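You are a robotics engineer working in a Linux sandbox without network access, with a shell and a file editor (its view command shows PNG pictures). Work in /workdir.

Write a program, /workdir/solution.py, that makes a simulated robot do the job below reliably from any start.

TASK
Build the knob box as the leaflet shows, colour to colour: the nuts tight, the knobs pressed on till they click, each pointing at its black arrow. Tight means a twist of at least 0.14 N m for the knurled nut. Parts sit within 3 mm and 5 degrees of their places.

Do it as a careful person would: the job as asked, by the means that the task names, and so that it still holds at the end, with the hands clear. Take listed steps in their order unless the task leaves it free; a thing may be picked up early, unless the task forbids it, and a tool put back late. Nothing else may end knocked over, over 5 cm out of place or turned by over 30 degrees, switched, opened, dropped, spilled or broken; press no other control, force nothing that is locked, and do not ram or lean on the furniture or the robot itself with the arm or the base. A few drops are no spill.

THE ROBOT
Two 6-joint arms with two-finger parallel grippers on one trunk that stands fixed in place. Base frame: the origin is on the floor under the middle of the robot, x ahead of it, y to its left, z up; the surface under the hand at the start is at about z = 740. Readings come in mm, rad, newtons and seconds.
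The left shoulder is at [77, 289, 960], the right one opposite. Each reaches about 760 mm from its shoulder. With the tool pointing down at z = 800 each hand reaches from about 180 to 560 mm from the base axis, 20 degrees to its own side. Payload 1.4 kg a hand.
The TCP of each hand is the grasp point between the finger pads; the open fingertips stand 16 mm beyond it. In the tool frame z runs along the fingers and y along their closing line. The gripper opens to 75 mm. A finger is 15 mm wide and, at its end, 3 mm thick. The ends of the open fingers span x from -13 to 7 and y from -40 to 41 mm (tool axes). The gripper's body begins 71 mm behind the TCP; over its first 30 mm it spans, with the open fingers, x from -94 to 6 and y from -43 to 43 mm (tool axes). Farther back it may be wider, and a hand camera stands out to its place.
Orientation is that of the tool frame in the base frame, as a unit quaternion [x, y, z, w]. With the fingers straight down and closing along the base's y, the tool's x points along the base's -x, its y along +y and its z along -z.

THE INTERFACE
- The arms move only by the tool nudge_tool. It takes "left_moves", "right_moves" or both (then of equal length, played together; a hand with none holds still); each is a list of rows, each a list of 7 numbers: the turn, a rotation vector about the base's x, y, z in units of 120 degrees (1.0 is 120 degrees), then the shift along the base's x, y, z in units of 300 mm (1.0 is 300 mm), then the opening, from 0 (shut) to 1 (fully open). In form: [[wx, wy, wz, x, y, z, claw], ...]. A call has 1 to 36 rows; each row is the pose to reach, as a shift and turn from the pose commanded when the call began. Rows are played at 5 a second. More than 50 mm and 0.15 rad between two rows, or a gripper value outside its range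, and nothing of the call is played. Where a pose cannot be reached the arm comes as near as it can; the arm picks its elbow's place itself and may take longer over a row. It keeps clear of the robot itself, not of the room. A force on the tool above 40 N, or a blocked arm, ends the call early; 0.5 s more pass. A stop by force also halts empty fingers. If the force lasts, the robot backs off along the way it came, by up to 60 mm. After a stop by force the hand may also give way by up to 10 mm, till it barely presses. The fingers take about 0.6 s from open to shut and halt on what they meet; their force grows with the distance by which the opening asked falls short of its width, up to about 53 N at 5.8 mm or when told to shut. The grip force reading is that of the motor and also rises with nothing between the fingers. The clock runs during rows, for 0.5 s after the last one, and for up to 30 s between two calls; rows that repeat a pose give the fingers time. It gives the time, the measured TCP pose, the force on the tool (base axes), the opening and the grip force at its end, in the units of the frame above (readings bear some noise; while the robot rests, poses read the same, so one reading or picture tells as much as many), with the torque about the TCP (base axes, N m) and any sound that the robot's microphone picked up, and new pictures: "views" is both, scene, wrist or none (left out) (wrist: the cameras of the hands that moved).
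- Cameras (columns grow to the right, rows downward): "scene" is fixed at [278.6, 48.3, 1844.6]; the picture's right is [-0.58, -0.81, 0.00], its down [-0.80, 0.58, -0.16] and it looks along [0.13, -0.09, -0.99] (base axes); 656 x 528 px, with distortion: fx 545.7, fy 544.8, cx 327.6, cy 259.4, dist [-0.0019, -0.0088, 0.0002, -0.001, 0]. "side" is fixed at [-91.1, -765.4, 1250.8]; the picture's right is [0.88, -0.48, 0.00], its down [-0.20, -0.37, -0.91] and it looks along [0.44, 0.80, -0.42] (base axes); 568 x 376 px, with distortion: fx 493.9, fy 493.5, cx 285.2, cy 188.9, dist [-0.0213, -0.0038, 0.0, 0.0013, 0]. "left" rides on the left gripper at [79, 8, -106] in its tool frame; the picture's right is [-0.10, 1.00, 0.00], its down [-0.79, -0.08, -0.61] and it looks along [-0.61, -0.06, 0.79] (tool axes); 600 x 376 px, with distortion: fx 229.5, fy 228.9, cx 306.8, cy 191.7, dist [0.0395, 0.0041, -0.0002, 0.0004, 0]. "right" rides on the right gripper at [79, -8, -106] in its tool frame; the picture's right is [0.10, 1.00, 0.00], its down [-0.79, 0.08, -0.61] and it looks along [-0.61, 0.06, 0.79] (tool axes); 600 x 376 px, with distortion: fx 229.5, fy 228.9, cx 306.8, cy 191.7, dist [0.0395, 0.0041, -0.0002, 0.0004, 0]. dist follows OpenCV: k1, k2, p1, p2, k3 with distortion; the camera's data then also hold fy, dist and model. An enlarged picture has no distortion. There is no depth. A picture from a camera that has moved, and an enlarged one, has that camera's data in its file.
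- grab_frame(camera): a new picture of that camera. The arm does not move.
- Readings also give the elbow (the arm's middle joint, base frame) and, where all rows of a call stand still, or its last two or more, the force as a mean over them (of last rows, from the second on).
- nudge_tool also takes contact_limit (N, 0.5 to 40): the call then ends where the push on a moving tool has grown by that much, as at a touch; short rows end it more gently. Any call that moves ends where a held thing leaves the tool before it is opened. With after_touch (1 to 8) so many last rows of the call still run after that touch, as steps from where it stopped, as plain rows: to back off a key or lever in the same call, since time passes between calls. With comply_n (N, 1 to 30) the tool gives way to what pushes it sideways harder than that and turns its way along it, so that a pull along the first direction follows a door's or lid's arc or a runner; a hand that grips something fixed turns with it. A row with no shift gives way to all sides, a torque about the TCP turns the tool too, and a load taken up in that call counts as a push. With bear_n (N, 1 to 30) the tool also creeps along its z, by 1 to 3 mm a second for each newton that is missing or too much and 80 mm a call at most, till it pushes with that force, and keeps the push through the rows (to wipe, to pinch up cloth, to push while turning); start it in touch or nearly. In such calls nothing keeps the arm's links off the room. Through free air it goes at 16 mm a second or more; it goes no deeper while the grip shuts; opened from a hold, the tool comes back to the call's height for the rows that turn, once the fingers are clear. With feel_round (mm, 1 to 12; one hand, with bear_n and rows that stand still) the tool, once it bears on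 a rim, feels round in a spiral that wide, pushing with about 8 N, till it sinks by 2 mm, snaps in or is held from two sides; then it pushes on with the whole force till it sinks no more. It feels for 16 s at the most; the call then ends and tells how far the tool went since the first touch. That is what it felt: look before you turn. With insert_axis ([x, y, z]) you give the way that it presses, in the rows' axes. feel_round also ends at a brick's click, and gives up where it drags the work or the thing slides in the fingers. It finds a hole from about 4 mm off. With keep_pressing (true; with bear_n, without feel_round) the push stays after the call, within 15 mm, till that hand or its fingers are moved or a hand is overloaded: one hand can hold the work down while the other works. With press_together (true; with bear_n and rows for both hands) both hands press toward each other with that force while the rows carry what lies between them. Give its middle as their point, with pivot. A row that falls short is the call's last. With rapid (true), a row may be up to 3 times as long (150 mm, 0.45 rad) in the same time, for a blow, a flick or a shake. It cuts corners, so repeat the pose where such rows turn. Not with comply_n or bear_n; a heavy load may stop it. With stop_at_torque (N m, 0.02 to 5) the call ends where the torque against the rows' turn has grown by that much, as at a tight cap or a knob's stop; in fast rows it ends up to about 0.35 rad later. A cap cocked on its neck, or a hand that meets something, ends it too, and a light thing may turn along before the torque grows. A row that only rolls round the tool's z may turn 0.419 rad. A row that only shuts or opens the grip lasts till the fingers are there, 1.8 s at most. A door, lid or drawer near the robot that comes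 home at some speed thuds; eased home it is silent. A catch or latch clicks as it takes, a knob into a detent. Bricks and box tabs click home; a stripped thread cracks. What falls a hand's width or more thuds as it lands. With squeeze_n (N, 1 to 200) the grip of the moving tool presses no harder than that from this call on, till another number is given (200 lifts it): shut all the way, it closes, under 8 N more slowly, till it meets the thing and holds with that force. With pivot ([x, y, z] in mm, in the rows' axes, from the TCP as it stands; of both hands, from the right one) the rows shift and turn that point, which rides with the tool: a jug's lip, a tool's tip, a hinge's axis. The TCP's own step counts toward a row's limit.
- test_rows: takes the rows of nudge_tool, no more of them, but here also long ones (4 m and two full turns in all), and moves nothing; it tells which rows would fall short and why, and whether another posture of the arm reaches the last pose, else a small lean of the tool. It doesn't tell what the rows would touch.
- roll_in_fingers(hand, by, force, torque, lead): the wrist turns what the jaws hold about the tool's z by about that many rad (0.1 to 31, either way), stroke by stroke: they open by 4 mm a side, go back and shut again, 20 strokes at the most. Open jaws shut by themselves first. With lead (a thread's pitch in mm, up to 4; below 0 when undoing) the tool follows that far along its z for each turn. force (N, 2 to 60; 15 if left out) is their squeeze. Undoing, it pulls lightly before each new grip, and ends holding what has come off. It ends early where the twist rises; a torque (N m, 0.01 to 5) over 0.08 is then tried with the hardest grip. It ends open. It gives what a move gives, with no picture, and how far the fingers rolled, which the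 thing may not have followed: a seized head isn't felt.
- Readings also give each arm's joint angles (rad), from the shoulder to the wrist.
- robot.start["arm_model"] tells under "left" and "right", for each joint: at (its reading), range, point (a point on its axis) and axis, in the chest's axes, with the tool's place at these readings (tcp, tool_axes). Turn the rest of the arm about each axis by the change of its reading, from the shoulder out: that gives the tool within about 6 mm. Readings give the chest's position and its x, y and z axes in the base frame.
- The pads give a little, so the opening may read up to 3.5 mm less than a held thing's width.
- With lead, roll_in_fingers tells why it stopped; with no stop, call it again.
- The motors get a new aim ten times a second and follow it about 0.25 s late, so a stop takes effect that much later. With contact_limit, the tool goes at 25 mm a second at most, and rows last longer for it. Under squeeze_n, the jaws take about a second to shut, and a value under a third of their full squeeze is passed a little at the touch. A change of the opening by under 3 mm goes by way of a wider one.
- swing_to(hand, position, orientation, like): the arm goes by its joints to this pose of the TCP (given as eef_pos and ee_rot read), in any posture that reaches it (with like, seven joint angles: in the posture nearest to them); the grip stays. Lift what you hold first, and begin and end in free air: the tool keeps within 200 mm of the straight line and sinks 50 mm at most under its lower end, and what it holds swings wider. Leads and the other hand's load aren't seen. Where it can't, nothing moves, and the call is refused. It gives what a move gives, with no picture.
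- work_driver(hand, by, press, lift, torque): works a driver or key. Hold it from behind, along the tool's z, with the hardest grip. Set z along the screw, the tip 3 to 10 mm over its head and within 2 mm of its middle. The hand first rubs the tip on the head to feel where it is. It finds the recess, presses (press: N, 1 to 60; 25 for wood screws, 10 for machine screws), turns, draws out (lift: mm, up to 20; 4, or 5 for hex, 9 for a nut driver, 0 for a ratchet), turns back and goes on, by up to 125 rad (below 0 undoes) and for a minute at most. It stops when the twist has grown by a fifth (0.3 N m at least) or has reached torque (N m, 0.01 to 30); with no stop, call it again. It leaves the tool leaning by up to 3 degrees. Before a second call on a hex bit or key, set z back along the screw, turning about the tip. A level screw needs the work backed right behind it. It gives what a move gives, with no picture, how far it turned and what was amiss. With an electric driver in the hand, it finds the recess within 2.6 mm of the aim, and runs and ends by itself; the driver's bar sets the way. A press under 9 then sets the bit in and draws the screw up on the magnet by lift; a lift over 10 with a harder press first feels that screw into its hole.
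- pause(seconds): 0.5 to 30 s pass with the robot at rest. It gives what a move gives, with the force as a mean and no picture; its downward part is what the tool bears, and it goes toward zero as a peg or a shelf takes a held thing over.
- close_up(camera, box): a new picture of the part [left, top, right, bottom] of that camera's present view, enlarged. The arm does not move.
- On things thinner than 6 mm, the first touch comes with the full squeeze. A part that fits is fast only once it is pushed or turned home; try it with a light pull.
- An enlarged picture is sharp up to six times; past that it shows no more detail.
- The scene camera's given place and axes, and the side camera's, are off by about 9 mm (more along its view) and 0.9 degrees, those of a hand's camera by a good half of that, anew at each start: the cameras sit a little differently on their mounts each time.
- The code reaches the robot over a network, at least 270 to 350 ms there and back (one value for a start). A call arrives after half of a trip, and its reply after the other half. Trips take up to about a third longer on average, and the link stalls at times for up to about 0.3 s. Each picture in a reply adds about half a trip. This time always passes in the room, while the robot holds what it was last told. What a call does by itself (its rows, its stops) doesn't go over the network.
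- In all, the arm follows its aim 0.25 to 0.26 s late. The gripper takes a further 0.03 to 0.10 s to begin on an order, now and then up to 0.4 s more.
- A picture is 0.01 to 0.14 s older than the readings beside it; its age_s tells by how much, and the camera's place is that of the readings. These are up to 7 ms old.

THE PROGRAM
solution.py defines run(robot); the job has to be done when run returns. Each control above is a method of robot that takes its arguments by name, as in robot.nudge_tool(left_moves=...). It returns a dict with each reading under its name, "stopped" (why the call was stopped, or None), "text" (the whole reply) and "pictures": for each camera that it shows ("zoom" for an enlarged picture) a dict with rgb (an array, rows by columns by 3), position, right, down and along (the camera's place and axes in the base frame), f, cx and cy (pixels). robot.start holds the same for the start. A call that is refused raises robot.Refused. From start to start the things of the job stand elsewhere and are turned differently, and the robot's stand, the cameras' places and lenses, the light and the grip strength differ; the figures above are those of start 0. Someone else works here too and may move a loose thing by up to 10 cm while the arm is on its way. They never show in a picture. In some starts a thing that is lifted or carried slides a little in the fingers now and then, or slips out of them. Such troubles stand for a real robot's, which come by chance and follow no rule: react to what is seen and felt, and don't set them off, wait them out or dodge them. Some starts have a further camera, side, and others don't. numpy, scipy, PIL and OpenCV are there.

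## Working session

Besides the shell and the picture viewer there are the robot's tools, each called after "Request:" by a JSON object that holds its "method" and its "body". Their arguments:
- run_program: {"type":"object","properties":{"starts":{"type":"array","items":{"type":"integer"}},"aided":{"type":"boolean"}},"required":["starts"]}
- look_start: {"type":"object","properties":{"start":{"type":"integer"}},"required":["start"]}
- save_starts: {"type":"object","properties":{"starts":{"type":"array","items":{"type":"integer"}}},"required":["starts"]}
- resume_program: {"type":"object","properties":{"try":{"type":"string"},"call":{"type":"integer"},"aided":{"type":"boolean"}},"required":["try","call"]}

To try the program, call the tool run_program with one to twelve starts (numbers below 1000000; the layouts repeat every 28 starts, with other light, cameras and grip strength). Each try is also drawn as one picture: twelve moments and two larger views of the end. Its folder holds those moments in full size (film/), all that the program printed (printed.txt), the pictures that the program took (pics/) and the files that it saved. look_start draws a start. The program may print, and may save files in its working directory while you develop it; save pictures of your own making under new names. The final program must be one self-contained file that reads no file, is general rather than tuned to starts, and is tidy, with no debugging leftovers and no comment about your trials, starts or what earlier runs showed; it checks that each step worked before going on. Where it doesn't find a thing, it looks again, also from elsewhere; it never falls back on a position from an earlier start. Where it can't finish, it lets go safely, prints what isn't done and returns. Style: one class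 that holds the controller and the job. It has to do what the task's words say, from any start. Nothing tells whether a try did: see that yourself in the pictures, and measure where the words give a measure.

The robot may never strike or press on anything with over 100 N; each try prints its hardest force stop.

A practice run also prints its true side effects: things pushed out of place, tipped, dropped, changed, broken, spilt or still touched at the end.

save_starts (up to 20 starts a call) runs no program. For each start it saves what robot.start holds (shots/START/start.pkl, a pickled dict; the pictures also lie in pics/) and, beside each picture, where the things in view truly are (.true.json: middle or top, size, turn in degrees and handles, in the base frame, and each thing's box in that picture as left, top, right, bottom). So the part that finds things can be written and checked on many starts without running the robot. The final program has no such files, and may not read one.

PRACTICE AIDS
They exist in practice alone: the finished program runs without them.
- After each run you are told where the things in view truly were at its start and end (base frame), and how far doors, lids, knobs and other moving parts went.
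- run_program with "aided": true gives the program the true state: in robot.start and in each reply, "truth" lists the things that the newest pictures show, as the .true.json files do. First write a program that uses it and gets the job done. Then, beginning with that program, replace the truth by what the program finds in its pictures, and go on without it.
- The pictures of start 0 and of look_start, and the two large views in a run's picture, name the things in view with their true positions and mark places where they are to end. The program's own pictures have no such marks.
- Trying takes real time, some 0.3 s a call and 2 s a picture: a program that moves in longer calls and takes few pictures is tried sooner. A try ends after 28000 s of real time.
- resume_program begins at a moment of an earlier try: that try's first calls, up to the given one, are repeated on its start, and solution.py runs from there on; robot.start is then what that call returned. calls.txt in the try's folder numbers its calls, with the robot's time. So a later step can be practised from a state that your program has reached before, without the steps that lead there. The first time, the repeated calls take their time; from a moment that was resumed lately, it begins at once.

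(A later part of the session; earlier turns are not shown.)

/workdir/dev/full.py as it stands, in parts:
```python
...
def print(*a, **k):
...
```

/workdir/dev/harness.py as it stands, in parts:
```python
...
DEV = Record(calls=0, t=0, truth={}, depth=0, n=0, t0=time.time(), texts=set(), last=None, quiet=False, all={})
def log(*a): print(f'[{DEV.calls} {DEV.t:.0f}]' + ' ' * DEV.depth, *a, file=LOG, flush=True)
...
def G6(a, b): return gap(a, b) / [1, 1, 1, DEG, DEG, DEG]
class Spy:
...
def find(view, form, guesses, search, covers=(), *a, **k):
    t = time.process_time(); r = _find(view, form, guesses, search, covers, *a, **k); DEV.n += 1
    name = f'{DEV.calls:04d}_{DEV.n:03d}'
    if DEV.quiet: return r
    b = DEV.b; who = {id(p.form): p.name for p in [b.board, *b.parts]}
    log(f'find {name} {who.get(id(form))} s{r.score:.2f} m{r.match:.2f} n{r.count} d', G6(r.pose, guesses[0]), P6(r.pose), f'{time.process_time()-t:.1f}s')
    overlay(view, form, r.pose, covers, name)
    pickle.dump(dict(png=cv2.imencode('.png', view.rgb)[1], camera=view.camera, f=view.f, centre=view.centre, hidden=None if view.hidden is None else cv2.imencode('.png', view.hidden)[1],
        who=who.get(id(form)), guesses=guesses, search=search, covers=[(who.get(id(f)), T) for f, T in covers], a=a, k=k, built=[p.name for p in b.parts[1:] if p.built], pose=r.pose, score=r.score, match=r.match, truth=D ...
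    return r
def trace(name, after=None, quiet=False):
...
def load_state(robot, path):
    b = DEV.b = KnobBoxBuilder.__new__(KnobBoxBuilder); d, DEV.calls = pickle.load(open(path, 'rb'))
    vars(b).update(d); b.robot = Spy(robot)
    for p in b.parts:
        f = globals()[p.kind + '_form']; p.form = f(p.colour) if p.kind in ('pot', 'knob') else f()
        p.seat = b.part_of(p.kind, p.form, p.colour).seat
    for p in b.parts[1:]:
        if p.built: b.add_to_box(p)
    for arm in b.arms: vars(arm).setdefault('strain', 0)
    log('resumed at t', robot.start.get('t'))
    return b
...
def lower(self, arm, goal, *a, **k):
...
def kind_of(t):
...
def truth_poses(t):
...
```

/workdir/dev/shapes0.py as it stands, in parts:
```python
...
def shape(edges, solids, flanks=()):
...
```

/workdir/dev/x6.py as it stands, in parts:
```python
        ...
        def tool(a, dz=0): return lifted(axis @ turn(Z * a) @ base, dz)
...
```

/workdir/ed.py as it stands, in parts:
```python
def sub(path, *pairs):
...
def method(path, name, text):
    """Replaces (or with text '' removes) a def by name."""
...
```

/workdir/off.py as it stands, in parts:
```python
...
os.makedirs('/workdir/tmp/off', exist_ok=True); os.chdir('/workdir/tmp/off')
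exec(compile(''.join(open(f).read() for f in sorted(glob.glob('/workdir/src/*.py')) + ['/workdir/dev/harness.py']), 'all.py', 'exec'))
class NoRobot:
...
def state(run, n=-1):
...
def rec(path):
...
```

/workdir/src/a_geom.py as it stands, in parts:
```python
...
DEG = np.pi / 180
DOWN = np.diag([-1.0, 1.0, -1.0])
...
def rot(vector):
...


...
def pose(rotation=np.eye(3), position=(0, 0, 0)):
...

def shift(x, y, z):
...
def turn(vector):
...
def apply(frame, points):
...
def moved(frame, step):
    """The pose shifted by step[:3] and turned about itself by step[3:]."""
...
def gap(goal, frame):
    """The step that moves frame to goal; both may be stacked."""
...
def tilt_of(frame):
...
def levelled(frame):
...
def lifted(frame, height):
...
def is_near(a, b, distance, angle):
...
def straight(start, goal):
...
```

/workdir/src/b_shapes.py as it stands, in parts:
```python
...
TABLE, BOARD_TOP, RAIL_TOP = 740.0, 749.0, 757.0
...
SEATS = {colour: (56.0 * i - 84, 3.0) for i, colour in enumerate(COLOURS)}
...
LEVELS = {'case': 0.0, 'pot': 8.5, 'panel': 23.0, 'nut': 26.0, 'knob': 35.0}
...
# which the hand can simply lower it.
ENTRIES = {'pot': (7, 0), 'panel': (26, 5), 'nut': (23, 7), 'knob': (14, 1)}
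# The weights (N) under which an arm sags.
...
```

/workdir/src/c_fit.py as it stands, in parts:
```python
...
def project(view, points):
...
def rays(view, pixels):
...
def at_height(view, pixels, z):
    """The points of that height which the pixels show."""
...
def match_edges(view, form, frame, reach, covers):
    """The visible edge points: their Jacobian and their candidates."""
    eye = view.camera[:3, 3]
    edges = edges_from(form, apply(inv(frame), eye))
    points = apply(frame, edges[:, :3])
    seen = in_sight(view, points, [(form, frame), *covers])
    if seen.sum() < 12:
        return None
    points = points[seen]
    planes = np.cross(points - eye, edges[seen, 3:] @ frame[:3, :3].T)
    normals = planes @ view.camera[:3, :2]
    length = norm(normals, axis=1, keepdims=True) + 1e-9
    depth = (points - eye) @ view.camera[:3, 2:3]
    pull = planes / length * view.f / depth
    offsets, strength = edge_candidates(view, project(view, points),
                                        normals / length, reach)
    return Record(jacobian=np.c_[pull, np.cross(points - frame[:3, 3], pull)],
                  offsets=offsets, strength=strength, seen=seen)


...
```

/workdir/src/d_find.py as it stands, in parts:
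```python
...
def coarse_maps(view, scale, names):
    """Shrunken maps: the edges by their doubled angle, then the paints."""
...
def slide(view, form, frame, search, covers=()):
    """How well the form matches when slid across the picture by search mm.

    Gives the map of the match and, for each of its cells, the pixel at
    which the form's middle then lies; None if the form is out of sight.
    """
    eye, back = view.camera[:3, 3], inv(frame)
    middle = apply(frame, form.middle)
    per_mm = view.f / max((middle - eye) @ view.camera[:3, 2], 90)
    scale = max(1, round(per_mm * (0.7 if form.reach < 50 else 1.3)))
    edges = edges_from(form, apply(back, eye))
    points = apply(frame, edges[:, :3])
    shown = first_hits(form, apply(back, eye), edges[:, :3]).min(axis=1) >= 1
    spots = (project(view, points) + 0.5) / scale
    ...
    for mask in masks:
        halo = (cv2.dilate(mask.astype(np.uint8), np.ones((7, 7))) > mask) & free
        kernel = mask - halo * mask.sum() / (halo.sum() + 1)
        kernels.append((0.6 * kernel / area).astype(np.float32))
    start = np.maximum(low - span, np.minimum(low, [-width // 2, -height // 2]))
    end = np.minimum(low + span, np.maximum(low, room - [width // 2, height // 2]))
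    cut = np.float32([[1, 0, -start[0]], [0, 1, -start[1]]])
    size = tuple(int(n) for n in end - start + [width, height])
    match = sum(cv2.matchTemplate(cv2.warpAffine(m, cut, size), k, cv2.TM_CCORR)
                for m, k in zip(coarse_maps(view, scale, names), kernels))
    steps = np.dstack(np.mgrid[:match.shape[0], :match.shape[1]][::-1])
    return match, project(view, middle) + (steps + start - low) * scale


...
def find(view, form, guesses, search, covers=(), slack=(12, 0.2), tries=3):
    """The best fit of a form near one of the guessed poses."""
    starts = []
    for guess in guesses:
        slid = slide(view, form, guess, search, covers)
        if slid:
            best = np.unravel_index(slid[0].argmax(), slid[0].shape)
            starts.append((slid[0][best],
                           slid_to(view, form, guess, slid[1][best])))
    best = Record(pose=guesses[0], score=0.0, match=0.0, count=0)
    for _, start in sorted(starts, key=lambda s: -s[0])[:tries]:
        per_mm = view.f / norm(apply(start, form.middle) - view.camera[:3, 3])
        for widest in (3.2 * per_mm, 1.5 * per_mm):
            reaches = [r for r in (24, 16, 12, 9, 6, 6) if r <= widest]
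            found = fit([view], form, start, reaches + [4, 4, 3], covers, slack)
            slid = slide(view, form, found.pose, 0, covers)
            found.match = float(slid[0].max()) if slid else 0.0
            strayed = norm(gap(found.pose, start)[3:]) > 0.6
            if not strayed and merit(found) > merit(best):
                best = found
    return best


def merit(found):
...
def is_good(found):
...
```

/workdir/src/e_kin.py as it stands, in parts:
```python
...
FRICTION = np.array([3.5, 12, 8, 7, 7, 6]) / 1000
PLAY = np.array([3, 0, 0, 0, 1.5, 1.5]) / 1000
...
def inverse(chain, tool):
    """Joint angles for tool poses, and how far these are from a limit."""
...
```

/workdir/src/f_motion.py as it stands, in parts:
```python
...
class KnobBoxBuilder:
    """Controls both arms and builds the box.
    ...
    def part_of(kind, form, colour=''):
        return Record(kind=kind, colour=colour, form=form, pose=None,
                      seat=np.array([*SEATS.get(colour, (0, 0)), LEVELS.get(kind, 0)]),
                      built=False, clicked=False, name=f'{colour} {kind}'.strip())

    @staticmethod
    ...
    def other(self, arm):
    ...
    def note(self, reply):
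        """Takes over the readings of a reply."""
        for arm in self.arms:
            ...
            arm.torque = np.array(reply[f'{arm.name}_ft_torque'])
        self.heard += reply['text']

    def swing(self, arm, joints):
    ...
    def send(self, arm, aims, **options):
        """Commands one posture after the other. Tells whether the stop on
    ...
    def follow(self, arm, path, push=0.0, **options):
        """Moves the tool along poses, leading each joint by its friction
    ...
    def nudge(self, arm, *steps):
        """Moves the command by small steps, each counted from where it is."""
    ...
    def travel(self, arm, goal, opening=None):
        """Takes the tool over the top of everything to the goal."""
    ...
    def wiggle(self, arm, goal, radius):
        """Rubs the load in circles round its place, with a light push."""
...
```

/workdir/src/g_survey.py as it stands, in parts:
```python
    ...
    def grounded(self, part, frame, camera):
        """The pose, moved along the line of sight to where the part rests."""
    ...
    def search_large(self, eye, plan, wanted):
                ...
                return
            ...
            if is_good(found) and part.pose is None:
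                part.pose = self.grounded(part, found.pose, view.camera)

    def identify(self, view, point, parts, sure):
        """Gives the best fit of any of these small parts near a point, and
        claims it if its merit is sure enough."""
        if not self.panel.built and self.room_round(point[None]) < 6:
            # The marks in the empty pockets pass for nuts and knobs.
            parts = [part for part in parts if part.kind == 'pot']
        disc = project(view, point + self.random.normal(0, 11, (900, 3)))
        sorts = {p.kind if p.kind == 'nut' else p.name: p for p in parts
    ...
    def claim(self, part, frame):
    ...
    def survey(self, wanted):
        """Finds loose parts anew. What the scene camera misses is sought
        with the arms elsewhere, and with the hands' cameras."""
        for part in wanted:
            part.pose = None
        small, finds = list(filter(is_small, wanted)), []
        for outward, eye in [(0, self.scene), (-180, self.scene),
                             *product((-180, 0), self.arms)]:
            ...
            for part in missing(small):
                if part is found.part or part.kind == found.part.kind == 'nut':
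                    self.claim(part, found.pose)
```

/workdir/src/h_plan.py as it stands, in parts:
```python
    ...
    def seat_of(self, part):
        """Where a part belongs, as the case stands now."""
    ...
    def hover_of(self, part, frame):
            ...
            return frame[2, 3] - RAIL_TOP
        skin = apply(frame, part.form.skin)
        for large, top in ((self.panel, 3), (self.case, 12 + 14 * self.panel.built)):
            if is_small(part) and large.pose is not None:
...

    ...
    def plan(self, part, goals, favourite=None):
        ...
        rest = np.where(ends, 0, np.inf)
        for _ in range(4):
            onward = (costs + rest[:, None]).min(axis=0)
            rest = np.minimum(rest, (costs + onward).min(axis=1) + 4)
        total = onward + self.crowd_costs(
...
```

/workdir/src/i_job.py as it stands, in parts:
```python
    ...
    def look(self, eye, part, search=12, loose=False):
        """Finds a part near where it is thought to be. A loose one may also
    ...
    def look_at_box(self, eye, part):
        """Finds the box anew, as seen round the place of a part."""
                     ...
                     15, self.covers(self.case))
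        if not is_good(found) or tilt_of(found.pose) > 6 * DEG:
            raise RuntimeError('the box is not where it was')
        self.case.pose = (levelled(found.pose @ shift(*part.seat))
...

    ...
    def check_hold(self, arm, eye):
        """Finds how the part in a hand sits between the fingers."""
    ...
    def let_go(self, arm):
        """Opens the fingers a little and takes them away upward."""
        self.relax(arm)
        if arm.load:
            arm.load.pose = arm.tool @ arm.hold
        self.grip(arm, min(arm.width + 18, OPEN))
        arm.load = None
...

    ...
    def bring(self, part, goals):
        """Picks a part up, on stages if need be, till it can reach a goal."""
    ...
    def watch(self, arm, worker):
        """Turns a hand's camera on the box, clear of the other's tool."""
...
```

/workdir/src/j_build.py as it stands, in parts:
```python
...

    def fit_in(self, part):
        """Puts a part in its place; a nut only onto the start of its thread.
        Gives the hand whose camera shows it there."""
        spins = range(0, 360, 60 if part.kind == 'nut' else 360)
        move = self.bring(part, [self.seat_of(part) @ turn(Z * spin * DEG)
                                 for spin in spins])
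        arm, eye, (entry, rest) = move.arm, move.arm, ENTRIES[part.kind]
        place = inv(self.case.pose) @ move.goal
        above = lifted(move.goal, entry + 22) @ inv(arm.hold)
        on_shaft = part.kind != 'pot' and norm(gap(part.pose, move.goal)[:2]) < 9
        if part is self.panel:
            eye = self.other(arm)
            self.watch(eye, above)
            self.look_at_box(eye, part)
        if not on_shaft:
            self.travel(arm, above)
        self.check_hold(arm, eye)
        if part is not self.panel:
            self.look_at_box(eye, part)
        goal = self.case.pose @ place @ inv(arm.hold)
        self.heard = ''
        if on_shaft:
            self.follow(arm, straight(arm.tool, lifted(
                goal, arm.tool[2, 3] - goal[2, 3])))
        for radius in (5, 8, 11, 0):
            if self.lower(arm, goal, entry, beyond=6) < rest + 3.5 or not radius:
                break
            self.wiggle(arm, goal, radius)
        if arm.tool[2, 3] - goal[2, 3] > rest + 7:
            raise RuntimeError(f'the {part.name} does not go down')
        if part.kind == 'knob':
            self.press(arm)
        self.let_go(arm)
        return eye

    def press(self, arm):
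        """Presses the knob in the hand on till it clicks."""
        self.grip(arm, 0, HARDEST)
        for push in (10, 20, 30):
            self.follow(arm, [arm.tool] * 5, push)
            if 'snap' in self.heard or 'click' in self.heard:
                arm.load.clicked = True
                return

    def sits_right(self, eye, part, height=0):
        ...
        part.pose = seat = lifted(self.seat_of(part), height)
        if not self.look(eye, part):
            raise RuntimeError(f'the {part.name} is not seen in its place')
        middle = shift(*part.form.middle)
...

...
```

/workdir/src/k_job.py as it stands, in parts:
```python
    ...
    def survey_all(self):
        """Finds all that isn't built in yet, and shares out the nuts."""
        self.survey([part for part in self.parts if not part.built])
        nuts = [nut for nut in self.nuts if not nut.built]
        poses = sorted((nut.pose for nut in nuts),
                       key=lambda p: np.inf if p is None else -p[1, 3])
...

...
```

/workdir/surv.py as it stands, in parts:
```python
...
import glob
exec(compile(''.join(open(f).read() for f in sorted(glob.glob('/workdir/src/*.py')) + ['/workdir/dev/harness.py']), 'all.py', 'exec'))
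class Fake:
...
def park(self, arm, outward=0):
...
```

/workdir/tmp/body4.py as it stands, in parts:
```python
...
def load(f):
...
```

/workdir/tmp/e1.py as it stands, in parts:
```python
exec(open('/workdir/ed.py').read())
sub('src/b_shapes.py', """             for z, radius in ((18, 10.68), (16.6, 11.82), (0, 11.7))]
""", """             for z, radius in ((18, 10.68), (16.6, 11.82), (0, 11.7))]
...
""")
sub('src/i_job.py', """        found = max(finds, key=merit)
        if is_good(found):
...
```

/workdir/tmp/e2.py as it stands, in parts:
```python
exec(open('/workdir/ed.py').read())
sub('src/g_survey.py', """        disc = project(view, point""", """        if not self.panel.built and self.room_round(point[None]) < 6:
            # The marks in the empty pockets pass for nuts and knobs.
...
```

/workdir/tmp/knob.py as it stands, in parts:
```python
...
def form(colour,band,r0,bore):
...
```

```bash
cd /workdir && export OMP_NUM_THREADS=1 OPENBLAS_NUM_THREADS=1 && grep -n "fit(\[" src/*.py dev/*.py; cat > tmp/e3.py <<'EOF'
exec(open('/workdir/ed.py').read())
sub('src/c_fit.py', """                  offsets=offsets, strength=strength, seen=seen)""", """                  offsets=offsets, strength=strength, normals=normals / length)""")
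method('src/c_fit.py', 'fit', '''
def fit(view, form, guess, reaches, covers, slack):
    """Fits a form's pose to the edges within each reach (pixels) in turn.

    slack tells how far from the guess the pose may lie (mm, rad). The score
    is the share of the visible edges that the picture bears out, counted
    alike for all directions.
    """
    frame, prior = guess, np.diag(np.repeat(slack, 3) ** -2.0)
    for reach in reaches:
        edges = match_edges(view, form, frame, reach, covers)
        if not edges:
            return Record(pose=guess, score=0.0, count=0)
        step, home = np.zeros(6), gap(guess, frame)
        for sigma in reach * np.array([0.6, 0.5, 0.4, 0.33, 0.3, 0.3]):
            miss = edges.offsets - (edges.jacobian @ step)[:, None]
            votes = edges.strength * np.exp(-0.5 * (miss / sigma) ** 2)
            shares = votes / (votes.sum(axis=1, keepdims=True) + 0.15)
            shares /= (2 * sigma) ** 2
            weight = edges.jacobian.T * shares.sum(axis=1) @ edges.jacobian + prior
            pull = edges.jacobian.T @ (shares * edges.offsets).sum(axis=1)
            step = np.linalg.solve(weight, pull + prior @ home)
        frame = moved(frame, step)
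    close = np.sqrt(edges.strength) * np.exp(-0.5 * (miss / 1.3) ** 2)
    borne, whole = (abs(np.linalg.det(edges.normals.T * share @ edges.normals))
                    for share in (close.max(axis=1), 1))
    return Record(pose=frame, score=np.sqrt(borne / (whole + 1e-6)),
                  count=len(miss), weight=weight)
''')
sub('src/d_find.py', "fit([view], form", "fit(view, form",
"""    match = sum(cv2.matchTemplate(cv2.warpAffine(m, cut, size), k, cv2.TM_CCORR)
                for m, k in zip(coarse_maps(view, scale, names), kernels))
    steps = np.dstack(np.mgrid[:match.shape[0], :match.shape[1]][::-1])
    return match, project(view, middle) + (steps + start - low) * scale
""", """    terms = [cv2.matchTemplate(cv2.warpAffine(m, cut, size), k, cv2.TM_CCORR)
             for m, k in zip(coarse_maps(view, scale, names), kernels)]
    _, match, _, cell = cv2.minMaxLoc(sum(terms))
    way = rays(view, project(view, middle) + (cell + start - low) * scale)
    return Record(pose=shift(*eye + way * norm(middle - eye) - middle) @ frame,
                  match=match, tint=sum(term[cell[::-1]] for term in terms[2:]))
""",
'''    """How well the form matches when slid across the picture by search mm.

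    Gives the map of the match and, for each of its cells, the pixel at
    which the form's middle then lies; None if the form is out of sight.
''', '''    """Slides the form across the picture by up to search mm.

    Gives the best pose, its match, and the tint: what the paints add to
    the match. Gives None if the form is out of sight.
''')
method('src/d_find.py', 'slid_to', '')
method('src/d_find.py', 'find', '''
def find(view, form, guesses, search, covers=(), slack=(12, 0.2)):
    """The best fit of a form near one of the guessed poses."""
    starts = [slide(view, form, guess, search, covers) for guess in guesses]
    best = Record(pose=guesses[0], score=0.0, match=0.0, tint=0.0, count=0)
    for start in sorted(filter(None, starts), key=lambda s: -s.match)[:3]:
        per_mm = view.f / norm(apply(start.pose, form.middle) - view.camera[:3, 3])
        for widest in (3.2 * per_mm, 1.5 * per_mm):
            reaches = [r for r in (24, 16, 12, 9, 6, 6) if r <= widest]
            found = fit(view, form, start.pose, reaches + [4, 4, 3], covers, slack)
            slid = slide(view, form, found.pose, 0, covers)
            if slid and norm(gap(found.pose, start.pose)[3:]) < 0.6:
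                found.match, found.tint = slid.match, slid.tint
                best = max(best, found, key=merit)
    return best
''')
sub('dev/harness.py', "m{r.match:.2f} n{r.count}", "m{r.match:.2f} n{r.count} t{r.tint:.2f}")
EOF
python3 tmp/e3.py; cat > tmp/t4.py <<'EOF'
exec(open('/workdir/off.py').read())
import random
DEV.quiet = True; R = []
for run in sys.argv[2:]:
    b = state(run, 2); b.panel.built = True
    for p in b.parts: p.pose = None
    fs = sorted(glob.glob(f'/workdir/runs/{run}/sv/*.pkl')); random.seed(1); random.shuffle(fs); k = 0
    for f in fs:
        n = int(f[-8:-4]); d = pickle.load(open(f, 'rb'))
        if n < 39 or d['box'][2] - d['box'][0] > .51 or d['eye'] == 'scene' and d['box'][2] - d['box'][0] > .18: continue
        k += 1
        if k > 45: break
        v, d = rec(f'{run}/sv/{n:04d}'); pt = at_height(v, v.size / 2, TABLE + 15); T = [t for t in d['truth'] or [] if kind_of(t) in ('pot', 'nut', 'knob')]
        def px(t): x = t['box']; x = x.get('zoom', list(x.values())[0]) if isinstance(x, dict) else x; return np.array([x[0] + x[2], x[1] + x[3]]) / 2
        mm = v.f / norm(pt - v.camera[:3, 3]); T = [t for t in T if norm(px(t) - v.size / 2) < 45 * mm]
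        t = min(T, key=lambda t: norm(px(t) - v.size / 2), default=None)
        if t and norm(px(t) - v.size / 2) > 18 * mm: continue
        r = b.identify(v, pt, b.pots + b.nuts[:1] + b.knobs, 9)
        if r.part: R.append((run, n, d['eye'] == 'scene', t and kind_of(t), r.part.kind, r.score, r.match, r.tint, r.count))
pickle.dump(R, open(f'/workdir/tmp/R{sys.argv[1]}.pkl', 'wb'))
EOF
(python3 tmp/t4.py 1 029_start61 029_start60 029_start70 028_start6 029_start56 & python3 tmp/t4.py 2 028_start11 028_start15 028_start3 029_start63 029_start65; wait); cat > tmp/t5.py <<'EOF'
import pickle
R = pickle.load(open('tmp/R1.pkl','rb')) + pickle.load(open('tmp/R2.pkl','rb'))
for sc in (True, False):
  for k in ('pot','nut','knob'):
    T = sorted([r for r in R if r[2]==sc and r[3]==k], key=lambda r: r[5]+r[6]); F = sorted([r for r in R if r[2]==sc and not r[3] and r[4]==k and r[8]>30], key=lambda r: -r[5]-r[6])
    f = lambda r: '%s/%d %s%.2f+%.2f t%.2f' % (r[0][-2:], r[1], '' if r[3] in (None, r[4]) else r[4]+'! ', *r[5:8])
    print('scene' if sc else 'wrist', k, len(T), 'TRUE', ' | '.join(map(f, T[:7])), 'min tint', sorted(round(float(r[7]),2) for r in T)[:5]); print('      FALSE', len(F), ' | '.join(map(f, F[:8])))
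EOF
python3 tmp/t5.py
```

```text
src/d_find.py:132:            found = fit([view], form, start, reaches + [4, 4, 3], covers, slack)
dev/dbg.py:27:            v=o[0];r=fit([v],form,o[1],(4,3));o[1]=T=r.pose;sc.append(r.score)Traceback (most recent call last):
  File "/workdir/tmp/t4.py", line 15, in <module>
    mm = v.f / norm(pt - v.camera[:3, 3]); T = [t for t in T if norm(px(t) - v.size / 2) < 45 * mm]
                                                                     ~~^^^
  File "/workdir/tmp/t4.py", line 14, in px
    def px(t): x = t['box']; x = x.get('zoom', list(x.values())[0]) if isinstance(x, dict) else x; return np.array([x[0] + x[2], x[1] + x[3]]) / 2
                   ~^^^^^^^
KeyError: 'box'
Traceback (most recent call last):
  File "/workdir/tmp/t4.py", line 15, in <module>
    mm = v.f / norm(pt - v.camera[:3, 3]); T = [t for t in T if norm(px(t) - v.size / 2) < 45 * mm]
                                                                     ~~^^^
  File "/workdir/tmp/t4.py", line 14, in px
    def px(t): x = t['box']; x = x.get('zoom', list(x.values())[0]) if isinstance(x, dict) else x; return np.array([x[0] + x[2], x[1] + x[3]]) / 2
                   ~^^^^^^^
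KeyError: 'box'
Traceback (most recent call last):
  File "/workdir/tmp/t5.py", line 2, in <module>
    R = pickle.load(open('tmp/R1.pkl','rb')) + pickle.load(open('tmp/R2.pkl','rb'))
                    ~~~~^^^^^^^^^^^^^^^^^^^
FileNotFoundError: [Errno 2] No such file or directory: 'tmp/R1.pkl'
```

```bash
cd /workdir && export OMP_NUM_THREADS=1 OPENBLAS_NUM_THREADS=1 && python3 - <<'EOF'
s=open('tmp/t4.py').read()
import re
s=s.replace("    for p in b.parts: p.pose = None\n", """    tp = next(t for f in sorted(glob.glob(f'/workdir/runs/{run}/sv/*.pkl')) for t in pickle.load(open(f, 'rb'))['truth'] or [] if kind_of(t) == 'panel'); M = levelled(b.panel.pose) @ inv(truth_poses(tp)[0])
    for p in b.parts: p.pose = None
""")
s=re.sub(r"def px\(t\).*", "def px(t): return project(v, apply(M, t['centre']))", s)
open('tmp/t4.py','w').write(s)
EOF
(python3 tmp/t4.py 1 029_start61 029_start60 029_start70 028_start6 029_start56 & python3 tmp/t4.py 2 028_start11 028_start15 028_start3 029_start63 029_start65; wait); python3 tmp/t5.py
```

```text
scene pot 41 TRUE t3/315 0.76+1.03 t0.47 | t3/90 0.77+1.03 t0.47 | t3/49 0.77+1.03 t0.47 | 63/53 0.77+1.05 t0.50 | 63/74 0.77+1.05 t0.50 | t6/112 0.80+1.07 t0.40 | t3/93 0.81+1.06 t0.49 min tint [0.4, 0.46, 0.46, 0.47, 0.47]
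      FALSE 3 60/68 0.50+0.71 t0.28 | 15/310 0.26+0.25 t0.04 | 61/1380 0.13+0.23 t0.00
scene nut 55 TRUE 15/337 0.70+0.58 t0.09 | 15/276 0.72+0.57 t0.09 | 15/358 0.71+0.58 t0.08 | 15/149 0.74+0.55 t0.07 | 15/670 0.71+0.59 t0.07 | 15/515 0.72+0.58 t0.09 | 11/412 0.75+0.60 t0.03 min tint [0.02, 0.03, 0.07, 0.07, 0.08]
      FALSE 54 70/64 0.52+0.92 t0.33 | 15/524 0.56+0.88 t0.42 | t6/576 0.52+0.79 t0.32 | 15/141 0.66+0.62 t0.00 | t6/705 0.54+0.67 t0.13 | t6/317 0.52+0.66 t0.13 | 61/1239 0.51+0.59 t0.11 | 60/64 0.59+0.44 t0.31
scene knob 38 TRUE 11/222 0.61+0.92 t0.54 | 11/1018 0.96+0.81 t0.11 | 60/55 0.92+0.92 t0.17 | 65/54 0.76+1.11 t0.51 | 63/54 0.77+1.12 t0.51 | 63/75 0.78+1.13 t0.51 | 63/76 0.89+1.03 t0.31 min tint [0.11, 0.17, 0.31, 0.32, 0.33]
      FALSE 44 60/67 0.81+0.58 t-0.17 | 70/63 0.64+0.66 t0.14 | 15/65 0.73+0.57 t-0.08 | 11/503 0.85+0.42 t-0.19 | t6/208 0.69+0.57 t-0.02 | 60/66 0.71+0.55 t-0.10 | 60/65 0.48+0.68 t0.27 | 11/1058 0.48+0.65 t0.28
wrist pot 3 TRUE t6/380 0.70+0.79 t0.43 | t6/632 0.74+0.83 t0.31 | 11/1574 0.80+0.99 t0.45 min tint [0.31, 0.43, 0.45]
      FALSE 2 61/1082 0.08+0.27 t0.10 | 61/1285 0.00+0.09 t-0.00
wrist nut 5 TRUE 60/71 0.78+0.84 t0.36 | 15/552 0.77+1.06 t0.53 | 70/66 0.75+1.10 t0.53 | 60/73 0.77+1.11 t0.52 | 61/1585 knob! 0.84+1.05 t0.49 min tint [0.36, 0.49, 0.52, 0.53, 0.53]
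      FALSE 43 11/546 0.67+0.64 t0.00 | t6/607 0.72+0.51 t0.00 | t3/179 0.60+0.55 t0.07 | 61/1615 0.52+0.50 t0.08 | 61/1033 0.43+0.57 t-0.00 | 70/71 0.57+0.42 t0.06 | 61/1071 0.55+0.38 t0.02 | 61/1184 0.52+0.34 t0.00
wrist knob 6 TRUE 11/1760 0.84+0.67 t0.29 | 61/1545 0.70+0.99 t0.48 | 61/1054 0.81+0.92 t0.36 | 61/1195 0.70+1.04 t0.49 | 61/1349 0.70+1.07 t0.51 | 61/1572 0.79+1.03 t0.51 min tint [0.29, 0.36, 0.48, 0.49, 0.51]
      FALSE 16 t6/519 0.59+0.79 t0.19 | t6/641 0.61+0.77 t0.40 | t6/516 0.47+0.73 t0.15 | 11/1622 0.50+0.65 t0.23 | 61/1454 0.54+0.52 t-0.03 | t3/154 0.30+0.63 t0.08 | t6/776 0.42+0.49 t0.19 | 70/69 0.41+0.46 t0.09
```

```bash
cd /workdir && export OMP_NUM_THREADS=1 OPENBLAS_NUM_THREADS=1 && cat > tmp/e4.py <<'EOF'
exec(open('/workdir/ed.py').read())
sub('src/g_survey.py', """                if part is found.part or part.kind == found.part.kind == 'nut':
                    self.claim(part, found.pose)""", """                if merit(found) + found.tint > 1.4 and (
                        part is found.part
                        or part.kind == found.part.kind == 'nut'):
                    self.claim(part, found.pose)""")
sub('src/i_job.py', """        if not is_good(found) or tilt_of(found.pose) > 6 * DEG:
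""", """        if (not is_good(found) and (found.score < 0.62 or found.count < 200)
                or tilt_of(found.pose) > 6 * DEG):
""")
sub('src/b_shapes.py', "ENTRIES = {'pot': (7, 0), 'panel': (26, 5), 'nut': (23, 7), 'knob': (14, 1)}",
 "ENTRIES = {'pot': (6.6, 0), 'panel': (25.5, 5), 'nut': (22.5, 7),\n           'knob': (13.5, 1)}")
sub('src/f_motion.py', """                      built=False, clicked=False, name=f'{colour} {kind}'.strip())""",
"""                      placed=False, built=False, clicked=False,
                      name=f'{colour} {kind}'.strip())""")
method('src/j_build.py', 'fit_in', '''
    def fit_in(self, part):
        """Puts a part in its place; a nut only onto the start of its thread.
        Gives the hand whose camera shows it there."""
        spins = range(0, 360, 60 if part.kind == 'nut' else 360)
        move = self.bring(part, [self.seat_of(part) @ turn(Z * spin * DEG)
                                 for spin in spins])
        arm, eye, (entry, rest) = move.arm, move.arm, ENTRIES[part.kind]
        place = inv(self.case.pose) @ move.goal
        above = lifted(move.goal, entry + 22) @ inv(arm.hold)
        on_shaft = part.kind != 'pot' and norm(gap(part.pose, move.goal)[:2]) < 9
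        if part is self.panel:
            eye = self.other(arm)
            self.watch(eye, above)
            self.look_at_box(eye, part)
        if not on_shaft:
            self.travel(arm, above)
        part.placed = True
        goal, self.heard = self.line_up(arm, eye, place), ''
        if on_shaft:
            self.follow(arm, straight(arm.tool, lifted(
                goal, arm.tool[2, 3] - goal[2, 3])))
        for radius in (5, 8, 8, 11, 5, 11, 8, 8):
            height = self.lower(arm, goal, entry, beyond=6)
            if height < rest + 3.5:
                break
            if eye is arm and abs(height - entry) < 3 and radius < 11:
                goal = self.line_up(arm, eye, place, entry)
                self.follow(arm, straight(arm.tool, lifted(goal, entry + 4)))
            else:
                self.wiggle(arm, goal, radius)
        if height > rest + 7:
            raise RuntimeError(f'the {part.name} does not go down')
        if part.kind == 'knob':
            self.press(arm)
        self.let_go(arm)
        return eye

    def line_up(self, arm, eye, place, height=None):
        """Gives the tool's pose that has its load at a place on the box.

        A known height over that place settles how far the load is from the
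        camera, which a picture tells least well.
        """
        part = arm.load
        self.check_hold(arm, eye)
        if eye is arm:
            self.look_at_box(eye, part)
        goal = self.case.pose @ place
        if height:
            sight = (part.pose - eye.tool @ eye.mount)[:3, 3]
            rise = goal[2, 3] + height - part.pose[2, 3]
            arm.hold = inv(arm.tool) @ shift(*sight * rise / sight[2]) @ part.pose
        return goal @ inv(arm.hold)
''')
sub('src/j_build.py', """        if not self.look(eye, part):
            raise""", """        part.placed = self.look(eye, part)
        if not part.placed:
            raise""")
sub('src/k_job.py', """        self.survey([part for part in self.parts if not part.built])
        nuts = [nut for nut in self.nuts if not nut.built]
""", """        for part in self.parts:
            part.pose = None
        self.survey([part for part in self.parts if not part.placed])
        nuts = [nut for nut in self.nuts if not nut.placed]
""", "Finds all that isn't built in yet", "Finds all that isn't in the box yet",
"""                if arm.load:
                    self.travel(""", """                if arm.load:
                    arm.load.placed = False
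                    self.travel(""")
sub('dev/harness.py', "        p.seat = b.part_of", "        vars(p).setdefault('placed', p.built)\n        p.seat = b.part_of")
open('/workdir/dev/harness.py','a').write("""trace('line_up', lambda b, r, arm, *a: log('line_up', G6(arm.tool, r)), True)
""")
EOF
python3 tmp/e4.py; ls runs/029_start63/*.pkl runs/029_start70/*.pkl | tr '\n' ' '; grep STATE runs/029_start70/log.txt | tail -6; grep STATE runs/029_start63/log.txt | tail -6
```

```text
runs/029_start63/state_10.pkl runs/029_start63/state_1010.pkl runs/029_start63/state_142.pkl runs/029_start63/state_169.pkl runs/029_start63/state_197.pkl runs/029_start63/state_225.pkl runs/029_start63/state_279.pkl runs/029_start63/state_313.pkl runs/029_start63/state_39.pkl runs/029_start63/state_445.pkl runs/029_start63/state_57.pkl runs/029_start63/state_582.pkl runs/029_start63/state_705.pkl runs/029_start63/state_826.pkl runs/029_start63/state_853.pkl runs/029_start63/state_886.pkl runs/029_start63/state_919.pkl runs/029_start70/state_150.pkl runs/029_start70/state_176.pkl runs/029_start70/state_202.pkl runs/029_start70/state_229.pkl runs/029_start70/state_260.pkl runs/029_start70/state_288.pkl runs/029_start70/state_38.pkl runs/029_start70/state_413.pkl runs/029_start70/state_536.pkl runs/029_start70/state_663.pkl runs/029_start70/state_780.pkl runs/029_start70/state_80.pkl runs/029_start70/state_838.pkl runs/029_start70/state_871.pkl runs/029_start70/state_9.pkl runs/029_start70/state_908.pkl runs/029_start70/state_949.pkl [663 1316] STATE tighten green nut real 2032s cpu 95s
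[780 1588] STATE tighten blue nut real 2527s cpu 111s
[838 1696] STATE mount red knob real 2711s cpu 116s
[871 1741] STATE mount yellow knob real 2791s cpu 120s
[908 1810] STATE mount green knob real 2923s cpu 125s
[949 1886] STATE mount blue knob real 3072s cpu 128s
[705 1402] STATE tighten green nut real 2197s cpu 111s
[826 1673] STATE tighten blue nut real 2670s cpu 126s
[853 1710] STATE mount red knob real 2736s cpu 128s
[886 1766] STATE mount yellow knob real 2854s cpu 132s
[919 1815] STATE mount green knob real 2924s cpu 136s
[1010 1980] STATE mount blue knob real 3247s cpu 149s
```

```bash
cd /workdir && cat runs/029_start*/log.txt | grep -E "NOTE|SOUND" | sed 's/^\[[0-9 ]*\] *//; s/[0-9.]\+/N/g' | cut -c1-200 | sort | uniq -c | sort -rn | head -20; ./lg 029_start61 500 | sed -n '/^\[955 /,/^\[969 /p' | tail -12 | cut -c1-200;  cat runs/029_start*/log.txt | grep -E "NOTE.*(snap|click)| press " | cut -c1-40 | tr -s ' ' | tr '\n' ' '
```

```text
     24 NOTE nudge_tool ['heard: snap']
     15 NOTE nudge_tool ['stopped in row N (right hand): the torque grew by the amount asked; the commanded pose is now the measured one']
     14 NOTE nudge_tool ['stopped in row N (left hand): the torque grew by the amount asked; the commanded pose is now the measured one']
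      1 NOTE nudge_tool ['stopped in row N (left hand): the held thing left the tool; the commanded pose is now the measured one']
[871 1756] NOTE nudge_tool ['heard: sn [872 1757] press left [902 1802] press right [904 1806] NOTE nudge_tool ['heard: sn [932 1844] NOTE nudge_tool ['heard: sn [933 1845] press right [969 1910] NOTE nudge_tool ['heard: sn [970 1911] press right [819 1698] NOTE nudge_tool ['heard: sn [820 1699] press right [852 1745] NOTE nudge_tool ['heard: sn [852 1745] press right [883 1788] NOTE nudge_tool ['heard: sn [883 1788] press right [978 1950] NOTE nudge_tool ['heard: sn [979 1952] press left [859 1700] NOTE nudge_tool ['heard: sn [860 1701] press left [889 1743] NOTE nudge_tool ['heard: sn [889 1743] press right [920 1784] NOTE nudge_tool ['heard: sn [921 1785] press right [962 1847] NOTE nudge_tool ['heard: sn [963 1848] press right [844 1698] NOTE nudge_tool ['heard: sn [845 1699] press right [878 1756] NOTE nudge_tool ['heard: sn [878 1756] press right [910 1802] NOTE nudge_tool ['heard: sn [911 1804] press left [1002 1969] NOTE nudge_tool ['heard: s [1002 1969] press right [788 1653] NOTE nudge_tool ['heard: sn [788 1653] press right [817 1706] NOTE nudge_tool ['heard: sn [818 1707] press right [847 1750] NOTE nudge_tool ['heard: sn [847 1750] press right [875 1791] NOTE nudge_tool ['heard: sn [876 1792] press right [829 1684] NOTE nudge_tool ['heard: sn [830 1685] press left [862 1729] NOTE nudge_tool ['heard: sn [863 1730] press left [898 1798] NOTE nudge_tool ['heard: sn [900 1800] press right [940 1875] NOTE nudge_tool ['heard: sn [941 1876] press right 
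```

```bash
cd /workdir && export OMP_NUM_THREADS=1 OPENBLAS_NUM_THREADS=1 && cat > tmp/e5.py <<'EOF'
exec(open('/workdir/ed.py').read())
sub('src/f_motion.py', """        self.heard = ''
""", "", """        self.heard += reply['text']
""", '''        self.listen(reply)

    def listen(self, reply):
        """Credits a click to the knob that is being put on."""
        if 'snap' in reply['text'] or 'click' in reply['text']:
            for knob in self.knobs:
                knob.clicked |= knob.placed
''', """        return Record(kind=kind, colour=colour, form=form, pose=None,
                      seat=np.array([*SEATS.get(colour, (0, 0)), LEVELS.get(kind, 0)]),
                      placed=False, built=False, clicked=False,
                      name=f'{colour} {kind}'.strip())""", '''        """A part is placed once it has been brought to its seat, and built
        once it has been seen to sit right."""
        seat = np.array([*SEATS.get(colour, (0, 0)), LEVELS.get(kind, 0)])
        return Record(name=f'{colour} {kind}'.strip(), kind=kind, colour=colour,
                      form=form, seat=seat, pose=None, last=None,
                      placed=False, built=False, clicked=False)''')
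sub('src/g_see.py', "self.heard += reply['text']", "self.listen(reply)")
sub('src/j_build.py', "goal, self.heard = self.line_up(arm, eye, place), ''", "goal = self.line_up(arm, eye, place)",
"""            if 'snap' in self.heard or 'click' in self.heard:
                arm.load.clicked = True
""", """            if arm.load.clicked:
""")
sub('src/g_survey.py', """        for part in wanted:
            part.pose = None
        small""", """        for part in wanted:
            if part.pose is not None:
                part.pose, part.last = None, part.pose
        small""",
"""                part.pose = self.grounded(part, found.pose, view.camera)

    def identify""", """                part.pose = self.grounded(part, found.pose, view.camera)
                if self.case.pose is None and self.covers_case(part.pose):
                    self.case.pose = self.case.last

    def covers_case(self, frame):
        \"\"\"Whether the panel in that pose lies on the case as last seen.\"\"\"
        return self.case.last is not None and is_near(frame, self.case.last, 70, 45)

    def identify""")
sub('src/h_plan.py', """        skin = apply(frame, part.form.skin)
        for large""", """        if part is self.panel and self.covers_case(frame):
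            return 0
        skin = apply(frame, part.form.skin)
        for large""")
sub('src/k_job.py', """        for part in self.parts:
            part.pose = None
""", """        for part in self.parts:
            if part.placed:
                part.pose = None
""", """        for _ in range(4):
            if part.pose is None:
""", """        for tries in range(4):
            if part.pose is None or part.placed and not tries:
""")
sub('dev/harness.py', "vars(p).setdefault('placed', p.built)", "vars(p).setdefault('placed', p.built); vars(p).setdefault('last', None)")
EOF
python3 tmp/e5.py; grep -n heard src/*.py; ./mk "" runs/029_start70/state_780.pkl
```

```text
2212 solution.py
```

Request:
{"method": "resume_program", "body": {"try": "029_start70", "call": 780, "aided": true}}

```text
start 70: the program ran to its end; ended at 1885 s after 202 calls; force stops 0; side effects: none; picture: runs/030_start70/film.png
truly, at the start (base frame, mm): knob box case middle [641.0, 144.0, 761.0], turned 100.0 degrees; red potentiometer middle [537.0, 479.0, 769.0], turned -131.0 degrees; yellow potentiometer middle [298.0, 247.0, 760.0], turned 35.0 degrees; green potentiometer middle [549.0, 356.0, 769.0], turned 25.0 degrees; blue potentiometer middle [334.0, 166.0, 760.0], turned -87.0 degrees; front panel middle [543.0, 165.0, 758.0], turned -90.0 degrees; knurled nut middle [415.0, 416.0, 753.0], turned -12.0 degrees; red knob middle [554.0, -13.0, 758.0], turned 55.0 degrees; knurled nut middle [425.0, 561.0, 744.0], turned -43.0 degrees; yellow knob middle [332.0, 59.0, 749.0], turned -161.0 degrees; knurled nut middle [437.0, -95.0, 753.0], turned -55.0 degrees; green knob middle [476.0, -41.0, 758.0], turned 76.0 degrees; knurled nut middle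 [536.0, -126.0, 753.0], turned -48.0 degrees; blue knob middle [503.0, 3.0, 758.0], turned -110.0 degrees; blue wiping cloth middle [525.0, -338.0, 754.0], its own corners [[651.0, -449.0, 741.0], [653.0, -258.0, 741.0], [401.0, -247.0, 741.0], [395.0, -406.0, 741.0]], 45% lying open; knob project board middle [555.0, 165.0, 748.0], turned -90.0 degrees
truly, at the end (base frame, mm): knob box case middle [343.0, 6.0, 752.0], turned -90.0 degrees; red potentiometer middle [342.0, 90.0, 768.0], turned -92.0 degrees; yellow potentiometer middle [342.0, 34.0, 768.0], turned -92.0 degrees; green potentiometer middle [342.0, -22.0, 768.0], turned -92.0 degrees; blue potentiometer middle [342.0, -78.0, 768.0], turned -92.0 degrees; front panel middle [344.0, 6.0, 765.0], turned -90.0 degrees; knurled nut middle [347.0, 34.0, 770.0], turned -77.0 degrees; red knob middle [347.0, 90.0, 784.0], turned -90.0 degrees; knurled nut middle [347.0, 90.0, 770.0], turned -171.0 degrees; yellow knob middle [347.0, 34.0, 784.0], turned -90.0 degrees; knurled nut middle [347.0, -22.0, 770.0], turned -125.0 degrees; green knob middle [347.0, -22.0, 784.0], turned -89.0 degrees; knurled nut middle [347.0, -78.0, 770.0], turned 179.0 degrees; blue knob middle [347.0, -78.0, 784.0], turned -89.0 degrees; blue wiping cloth middle [525.0, -338.0, 754.0], its own corners [[651.0, -449.0, 741.0], [653.0, -258.0, 741.0], [401.0, -247.0, 741.0], [395.0, -406.0, 741.0]], 45% lying open; knob project board middle [555.0, 165.0, 748.0], turned -90.0 degrees
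The box is built.
```

```bash
cd /workdir; ./lg 030_start70 900 | grep -E "lower|line_up|wiggle|SEAT|NOTE|STEP" | sed -E 's/lower (\[[^]]*\]).*((\([^)]*\) ){4})rot.*/lower \1 .. \2/' | cut -c1-200
```

```text
[780 1588] STEP mount red knob
[791 1609] lower [-1.5 -0.3 4.9] (-0.8 -0.6 z2.3 F5) (0.3 0.4 z2.1 F1) (1.3 1.7 z1.8 F6) rot [-0.6 0. -0.1]
[802 1635] line_up [-3.2 -0.2 30.8 -0.3 0.7 3.7]
[809 1644] lower [-3.2 -0.2 30.8] .. (4.4 -0.5 z17.9 F1) (3.6 -0.9 z15.4 F1) (1.3 0.4 z12.8 F4) (1.4 0.5 z12.7 F4) 
[811 1644] line_up [1. 0.1 13.5 0.1 -0.4 -0.2]
[818 1654] lower [-1.3 0.5 16.1] .. (1.2 -1.6 z16.0 F1) (1.6 -2.6 z15.0 F0) (4.0 -1.8 z13.5 F2) (3.3 -2.6 z13.6 F5) 
[820 1654] line_up [3.2 -2.8 13.5 -0.6 -0.7 0.2]
[826 1663] lower [0.1 1.1 15.6] .. (2.0 0.6 z15.4 F0) (3.8 0.3 z13.8 F1) (3.0 -0.4 z13.7 F2) (2.8 -0.6 z13.5 F4) 
[828 1663] line_up [2.8 -0.2 13.5 -0.3 -1.1 -0.3]
[838 1676] NOTE nudge_tool ['heard: snap']
[839 1677] lower [-1.8 1.8 15.1] .. (-1.1 -1.5 z1.2 F2) (-0.7 -1.3 z0.9 F2) (-0.7 -0.0 z0.2 F4) (-0.8 -0.1 z-0.0 F6) 
[846 1684] SEAT red knob True [-0.4 -0.4 0.1 -0.3 0.5 -0.2] TRUE [1. 0. -0.5 0.] tilt 0
[847 1688] STEP mount yellow knob
[854 1702] line_up [0.9 1.9 32.1 -0.4 1. -0.3]
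[866 1717] NOTE nudge_tool ['heard: snap']
[866 1717] lower [0.9 1.9 32.1] .. (-0.2 -0.3 z3.8 F1) (-0.8 -0.7 z1.3 F2) (0.2 -0.1 z1.0 F3) (-0.4 0.0 z0.0 F6) 
[873 1724] SEAT yellow knob True [-0.1 -0. 0.6 0. -1.6 -0.6] TRUE [0. 0. -0.5 0.] tilt 0
[874 1728] STEP mount green knob
[887 1756] line_up [-0.5 -5.3 31.8 -0. -1.6 -0.4]
[896 1768] lower [-0.5 -5.3 31.8] .. (0.1 2.5 z16.5 F1) (2.7 3.6 z14.3 F1) (2.3 3.1 z13.8 F4) (2.4 3.0 z13.8 F5) 
[898 1768] line_up [2.3 3.5 13.5 1.2 -0.6 -0.1]
[906 1779] lower [-2. -2. 15.] .. (4.7 2.9 z16.2 F0) (2.1 0.9 z13.6 F3) (1.5 2.1 z13.6 F3) (1.6 2.1 z13.4 F4) 
[908 1779] line_up [2. 1.5 13.5 0.5 -1. -0.2]
[915 1790] lower [-1.4 -1. 15.8] .. (1.1 -0.1 z14.0 F1) (0.9 0.2 z13.7 F2) (0.3 0.8 z13.4 F3) (0.7 0.5 z13.2 F5) 
[917 1790] line_up [0. 1.3 13.5 0.4 0.1 0.]
[923 1799] lower [-0.3 -0.7 16.5] .. (-0.6 1.6 z16.3 F0) (2.5 2.0 z16.4 F1) (1.2 1.8 z14.6 F1) (1.2 1.4 z14.0 F4) 
[923 1799] wiggle right 11
[930 1813] NOTE nudge_tool ['heard: snap']
[931 1814] lower [-0.1 -0.2 4.8] .. (0.1 0.0 z1.9 F1) (0.0 0.2 z1.8 F3) (0.2 -0.1 z0.7 F5) (-0.2 0.2 z0.5 F6) 
[938 1821] SEAT green knob True [0.6 -1. 1.9 0.3 0.2 0.1] TRUE [1. 0. -0.5 1.] tilt 0
[939 1825] STEP mount blue knob
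[951 1846] line_up [2.1 -0.5 33.3 0.2 0.9 -0.6]
[961 1859] lower [2.1 -0.5 33.3] .. (-1.0 -0.7 z12.2 F-0) (0.1 0.1 z11.9 F2) (0.4 0.2 z11.7 F4) (0.7 -0.0 z11.8 F6) 
[963 1859] line_up [1.7 1.3 13.5 0.1 0.2 -0.1]
[973 1872] NOTE nudge_tool ['heard: snap']
[973 1872] lower [-0.9 -0.7 15.9] .. (-0.1 1.2 z5.5 F-0) (-0.3 1.3 z2.9 F2) (-0.5 1.0 z1.5 F2) (-1.0 0.9 z0.7 F5) 
[980 1879] SEAT blue knob True [-1.2 0.6 1.7 0.1 0.8 0.4] TRUE [1. 0. -0.5 1.] tilt 0
[981 1882] STEP withdraw 
```

```bash
cd /workdir && cat > dev/steer.py <<'EOF'
DATA = []
_note = KnobBoxBuilder.note
def note(self, reply):
    _note(self, reply); DATA.append((getattr(DEV, 'tag', ''), [(a.aim.copy(), a.read.copy(), a.force.copy()) for a in self.arms]))
KnobBoxBuilder.note = note
def edge(self, arm, goal, lags):
    want = inverse(arm.chain, goal)[0] - arm.joints; before = arm.read; i = np.arange(6)
    side = (want > 0).astype(int)
    aim = np.where(abs(want) > 0.0006, arm.joints + want + np.sign(want) * PLAY + lags[side, i], arm.aim)
    self.send(arm, [aim])
    lag = arm.aim - arm.read
    lags[side, i] = np.where(abs(want) > 0.0006, lags[side, i] + GAIN[0] * (lag - lags[side, i]), lags[side, i])
GAIN = [0.7]
def descend(b, arm, goal, mode):
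    lags = np.array([-FRICTION, FRICTION]); lag = arm.aim - arm.read; out = []
    if mode == 2: lags[(lag > 0).astype(int), np.arange(6)] = np.where(abs(lag) > .5 * FRICTION, lag, np.sign(lag) * FRICTION)
    GAIN[0] = .7 if mode == 1 else 1
    for _ in range(20):
        miss = gap(goal, arm.tool); out.append(-miss[:3])
        if miss[2] > 0: break
        dz = np.clip(-miss[2] / 3.5, 3, 8)
        if mode == 0:
            step = np.clip(miss * (0.7, 0.7, 0, 0.4, 0.4, 0.6), -4, 4); step[2] = -dz; b.nudge(arm, step)
        else: edge(b, arm, lifted(goal, -miss[2] - dz), lags)
    log('DESC', mode, DEV.tag, ' '.join('(%.1f %.1f %.1f)' % tuple(o) for o in out))
def run(robot):
    try:
        b = DEV.b = KnobBoxBuilder(Spy(robot))
        for arm in b.arms: b.park(arm)
        for arm in b.arms:
            for y, yaw in ((84, 0), (28, -60)):
                goal = pose(rot(Z * yaw * DEG * arm.side) @ DOWN, (345, y * arm.side, 830))
                for mode in (0, 1, 2):
                    DEV.tag = 'go'; b.travel(arm, shift(30, 60 * arm.side, 50) @ goal, 30); b.travel(arm, lifted(goal, 22))
                    DEV.tag = 'first'; descend(b, arm, goal, mode)
                    for _ in range(2):
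                        DEV.tag = 'up'; b.follow(arm, straight(arm.tool, lifted(goal, 5)))
                        DEV.tag = 'peck'; descend(b, arm, goal, mode)
            b.park(arm)
    except Exception: log(traceback.format_exc())
    pickle.dump(DATA, open('data.pkl', 'wb'))
EOF
EXTRA=dev/steer.py ./mk ""
```

```text
2253 solution.py
```

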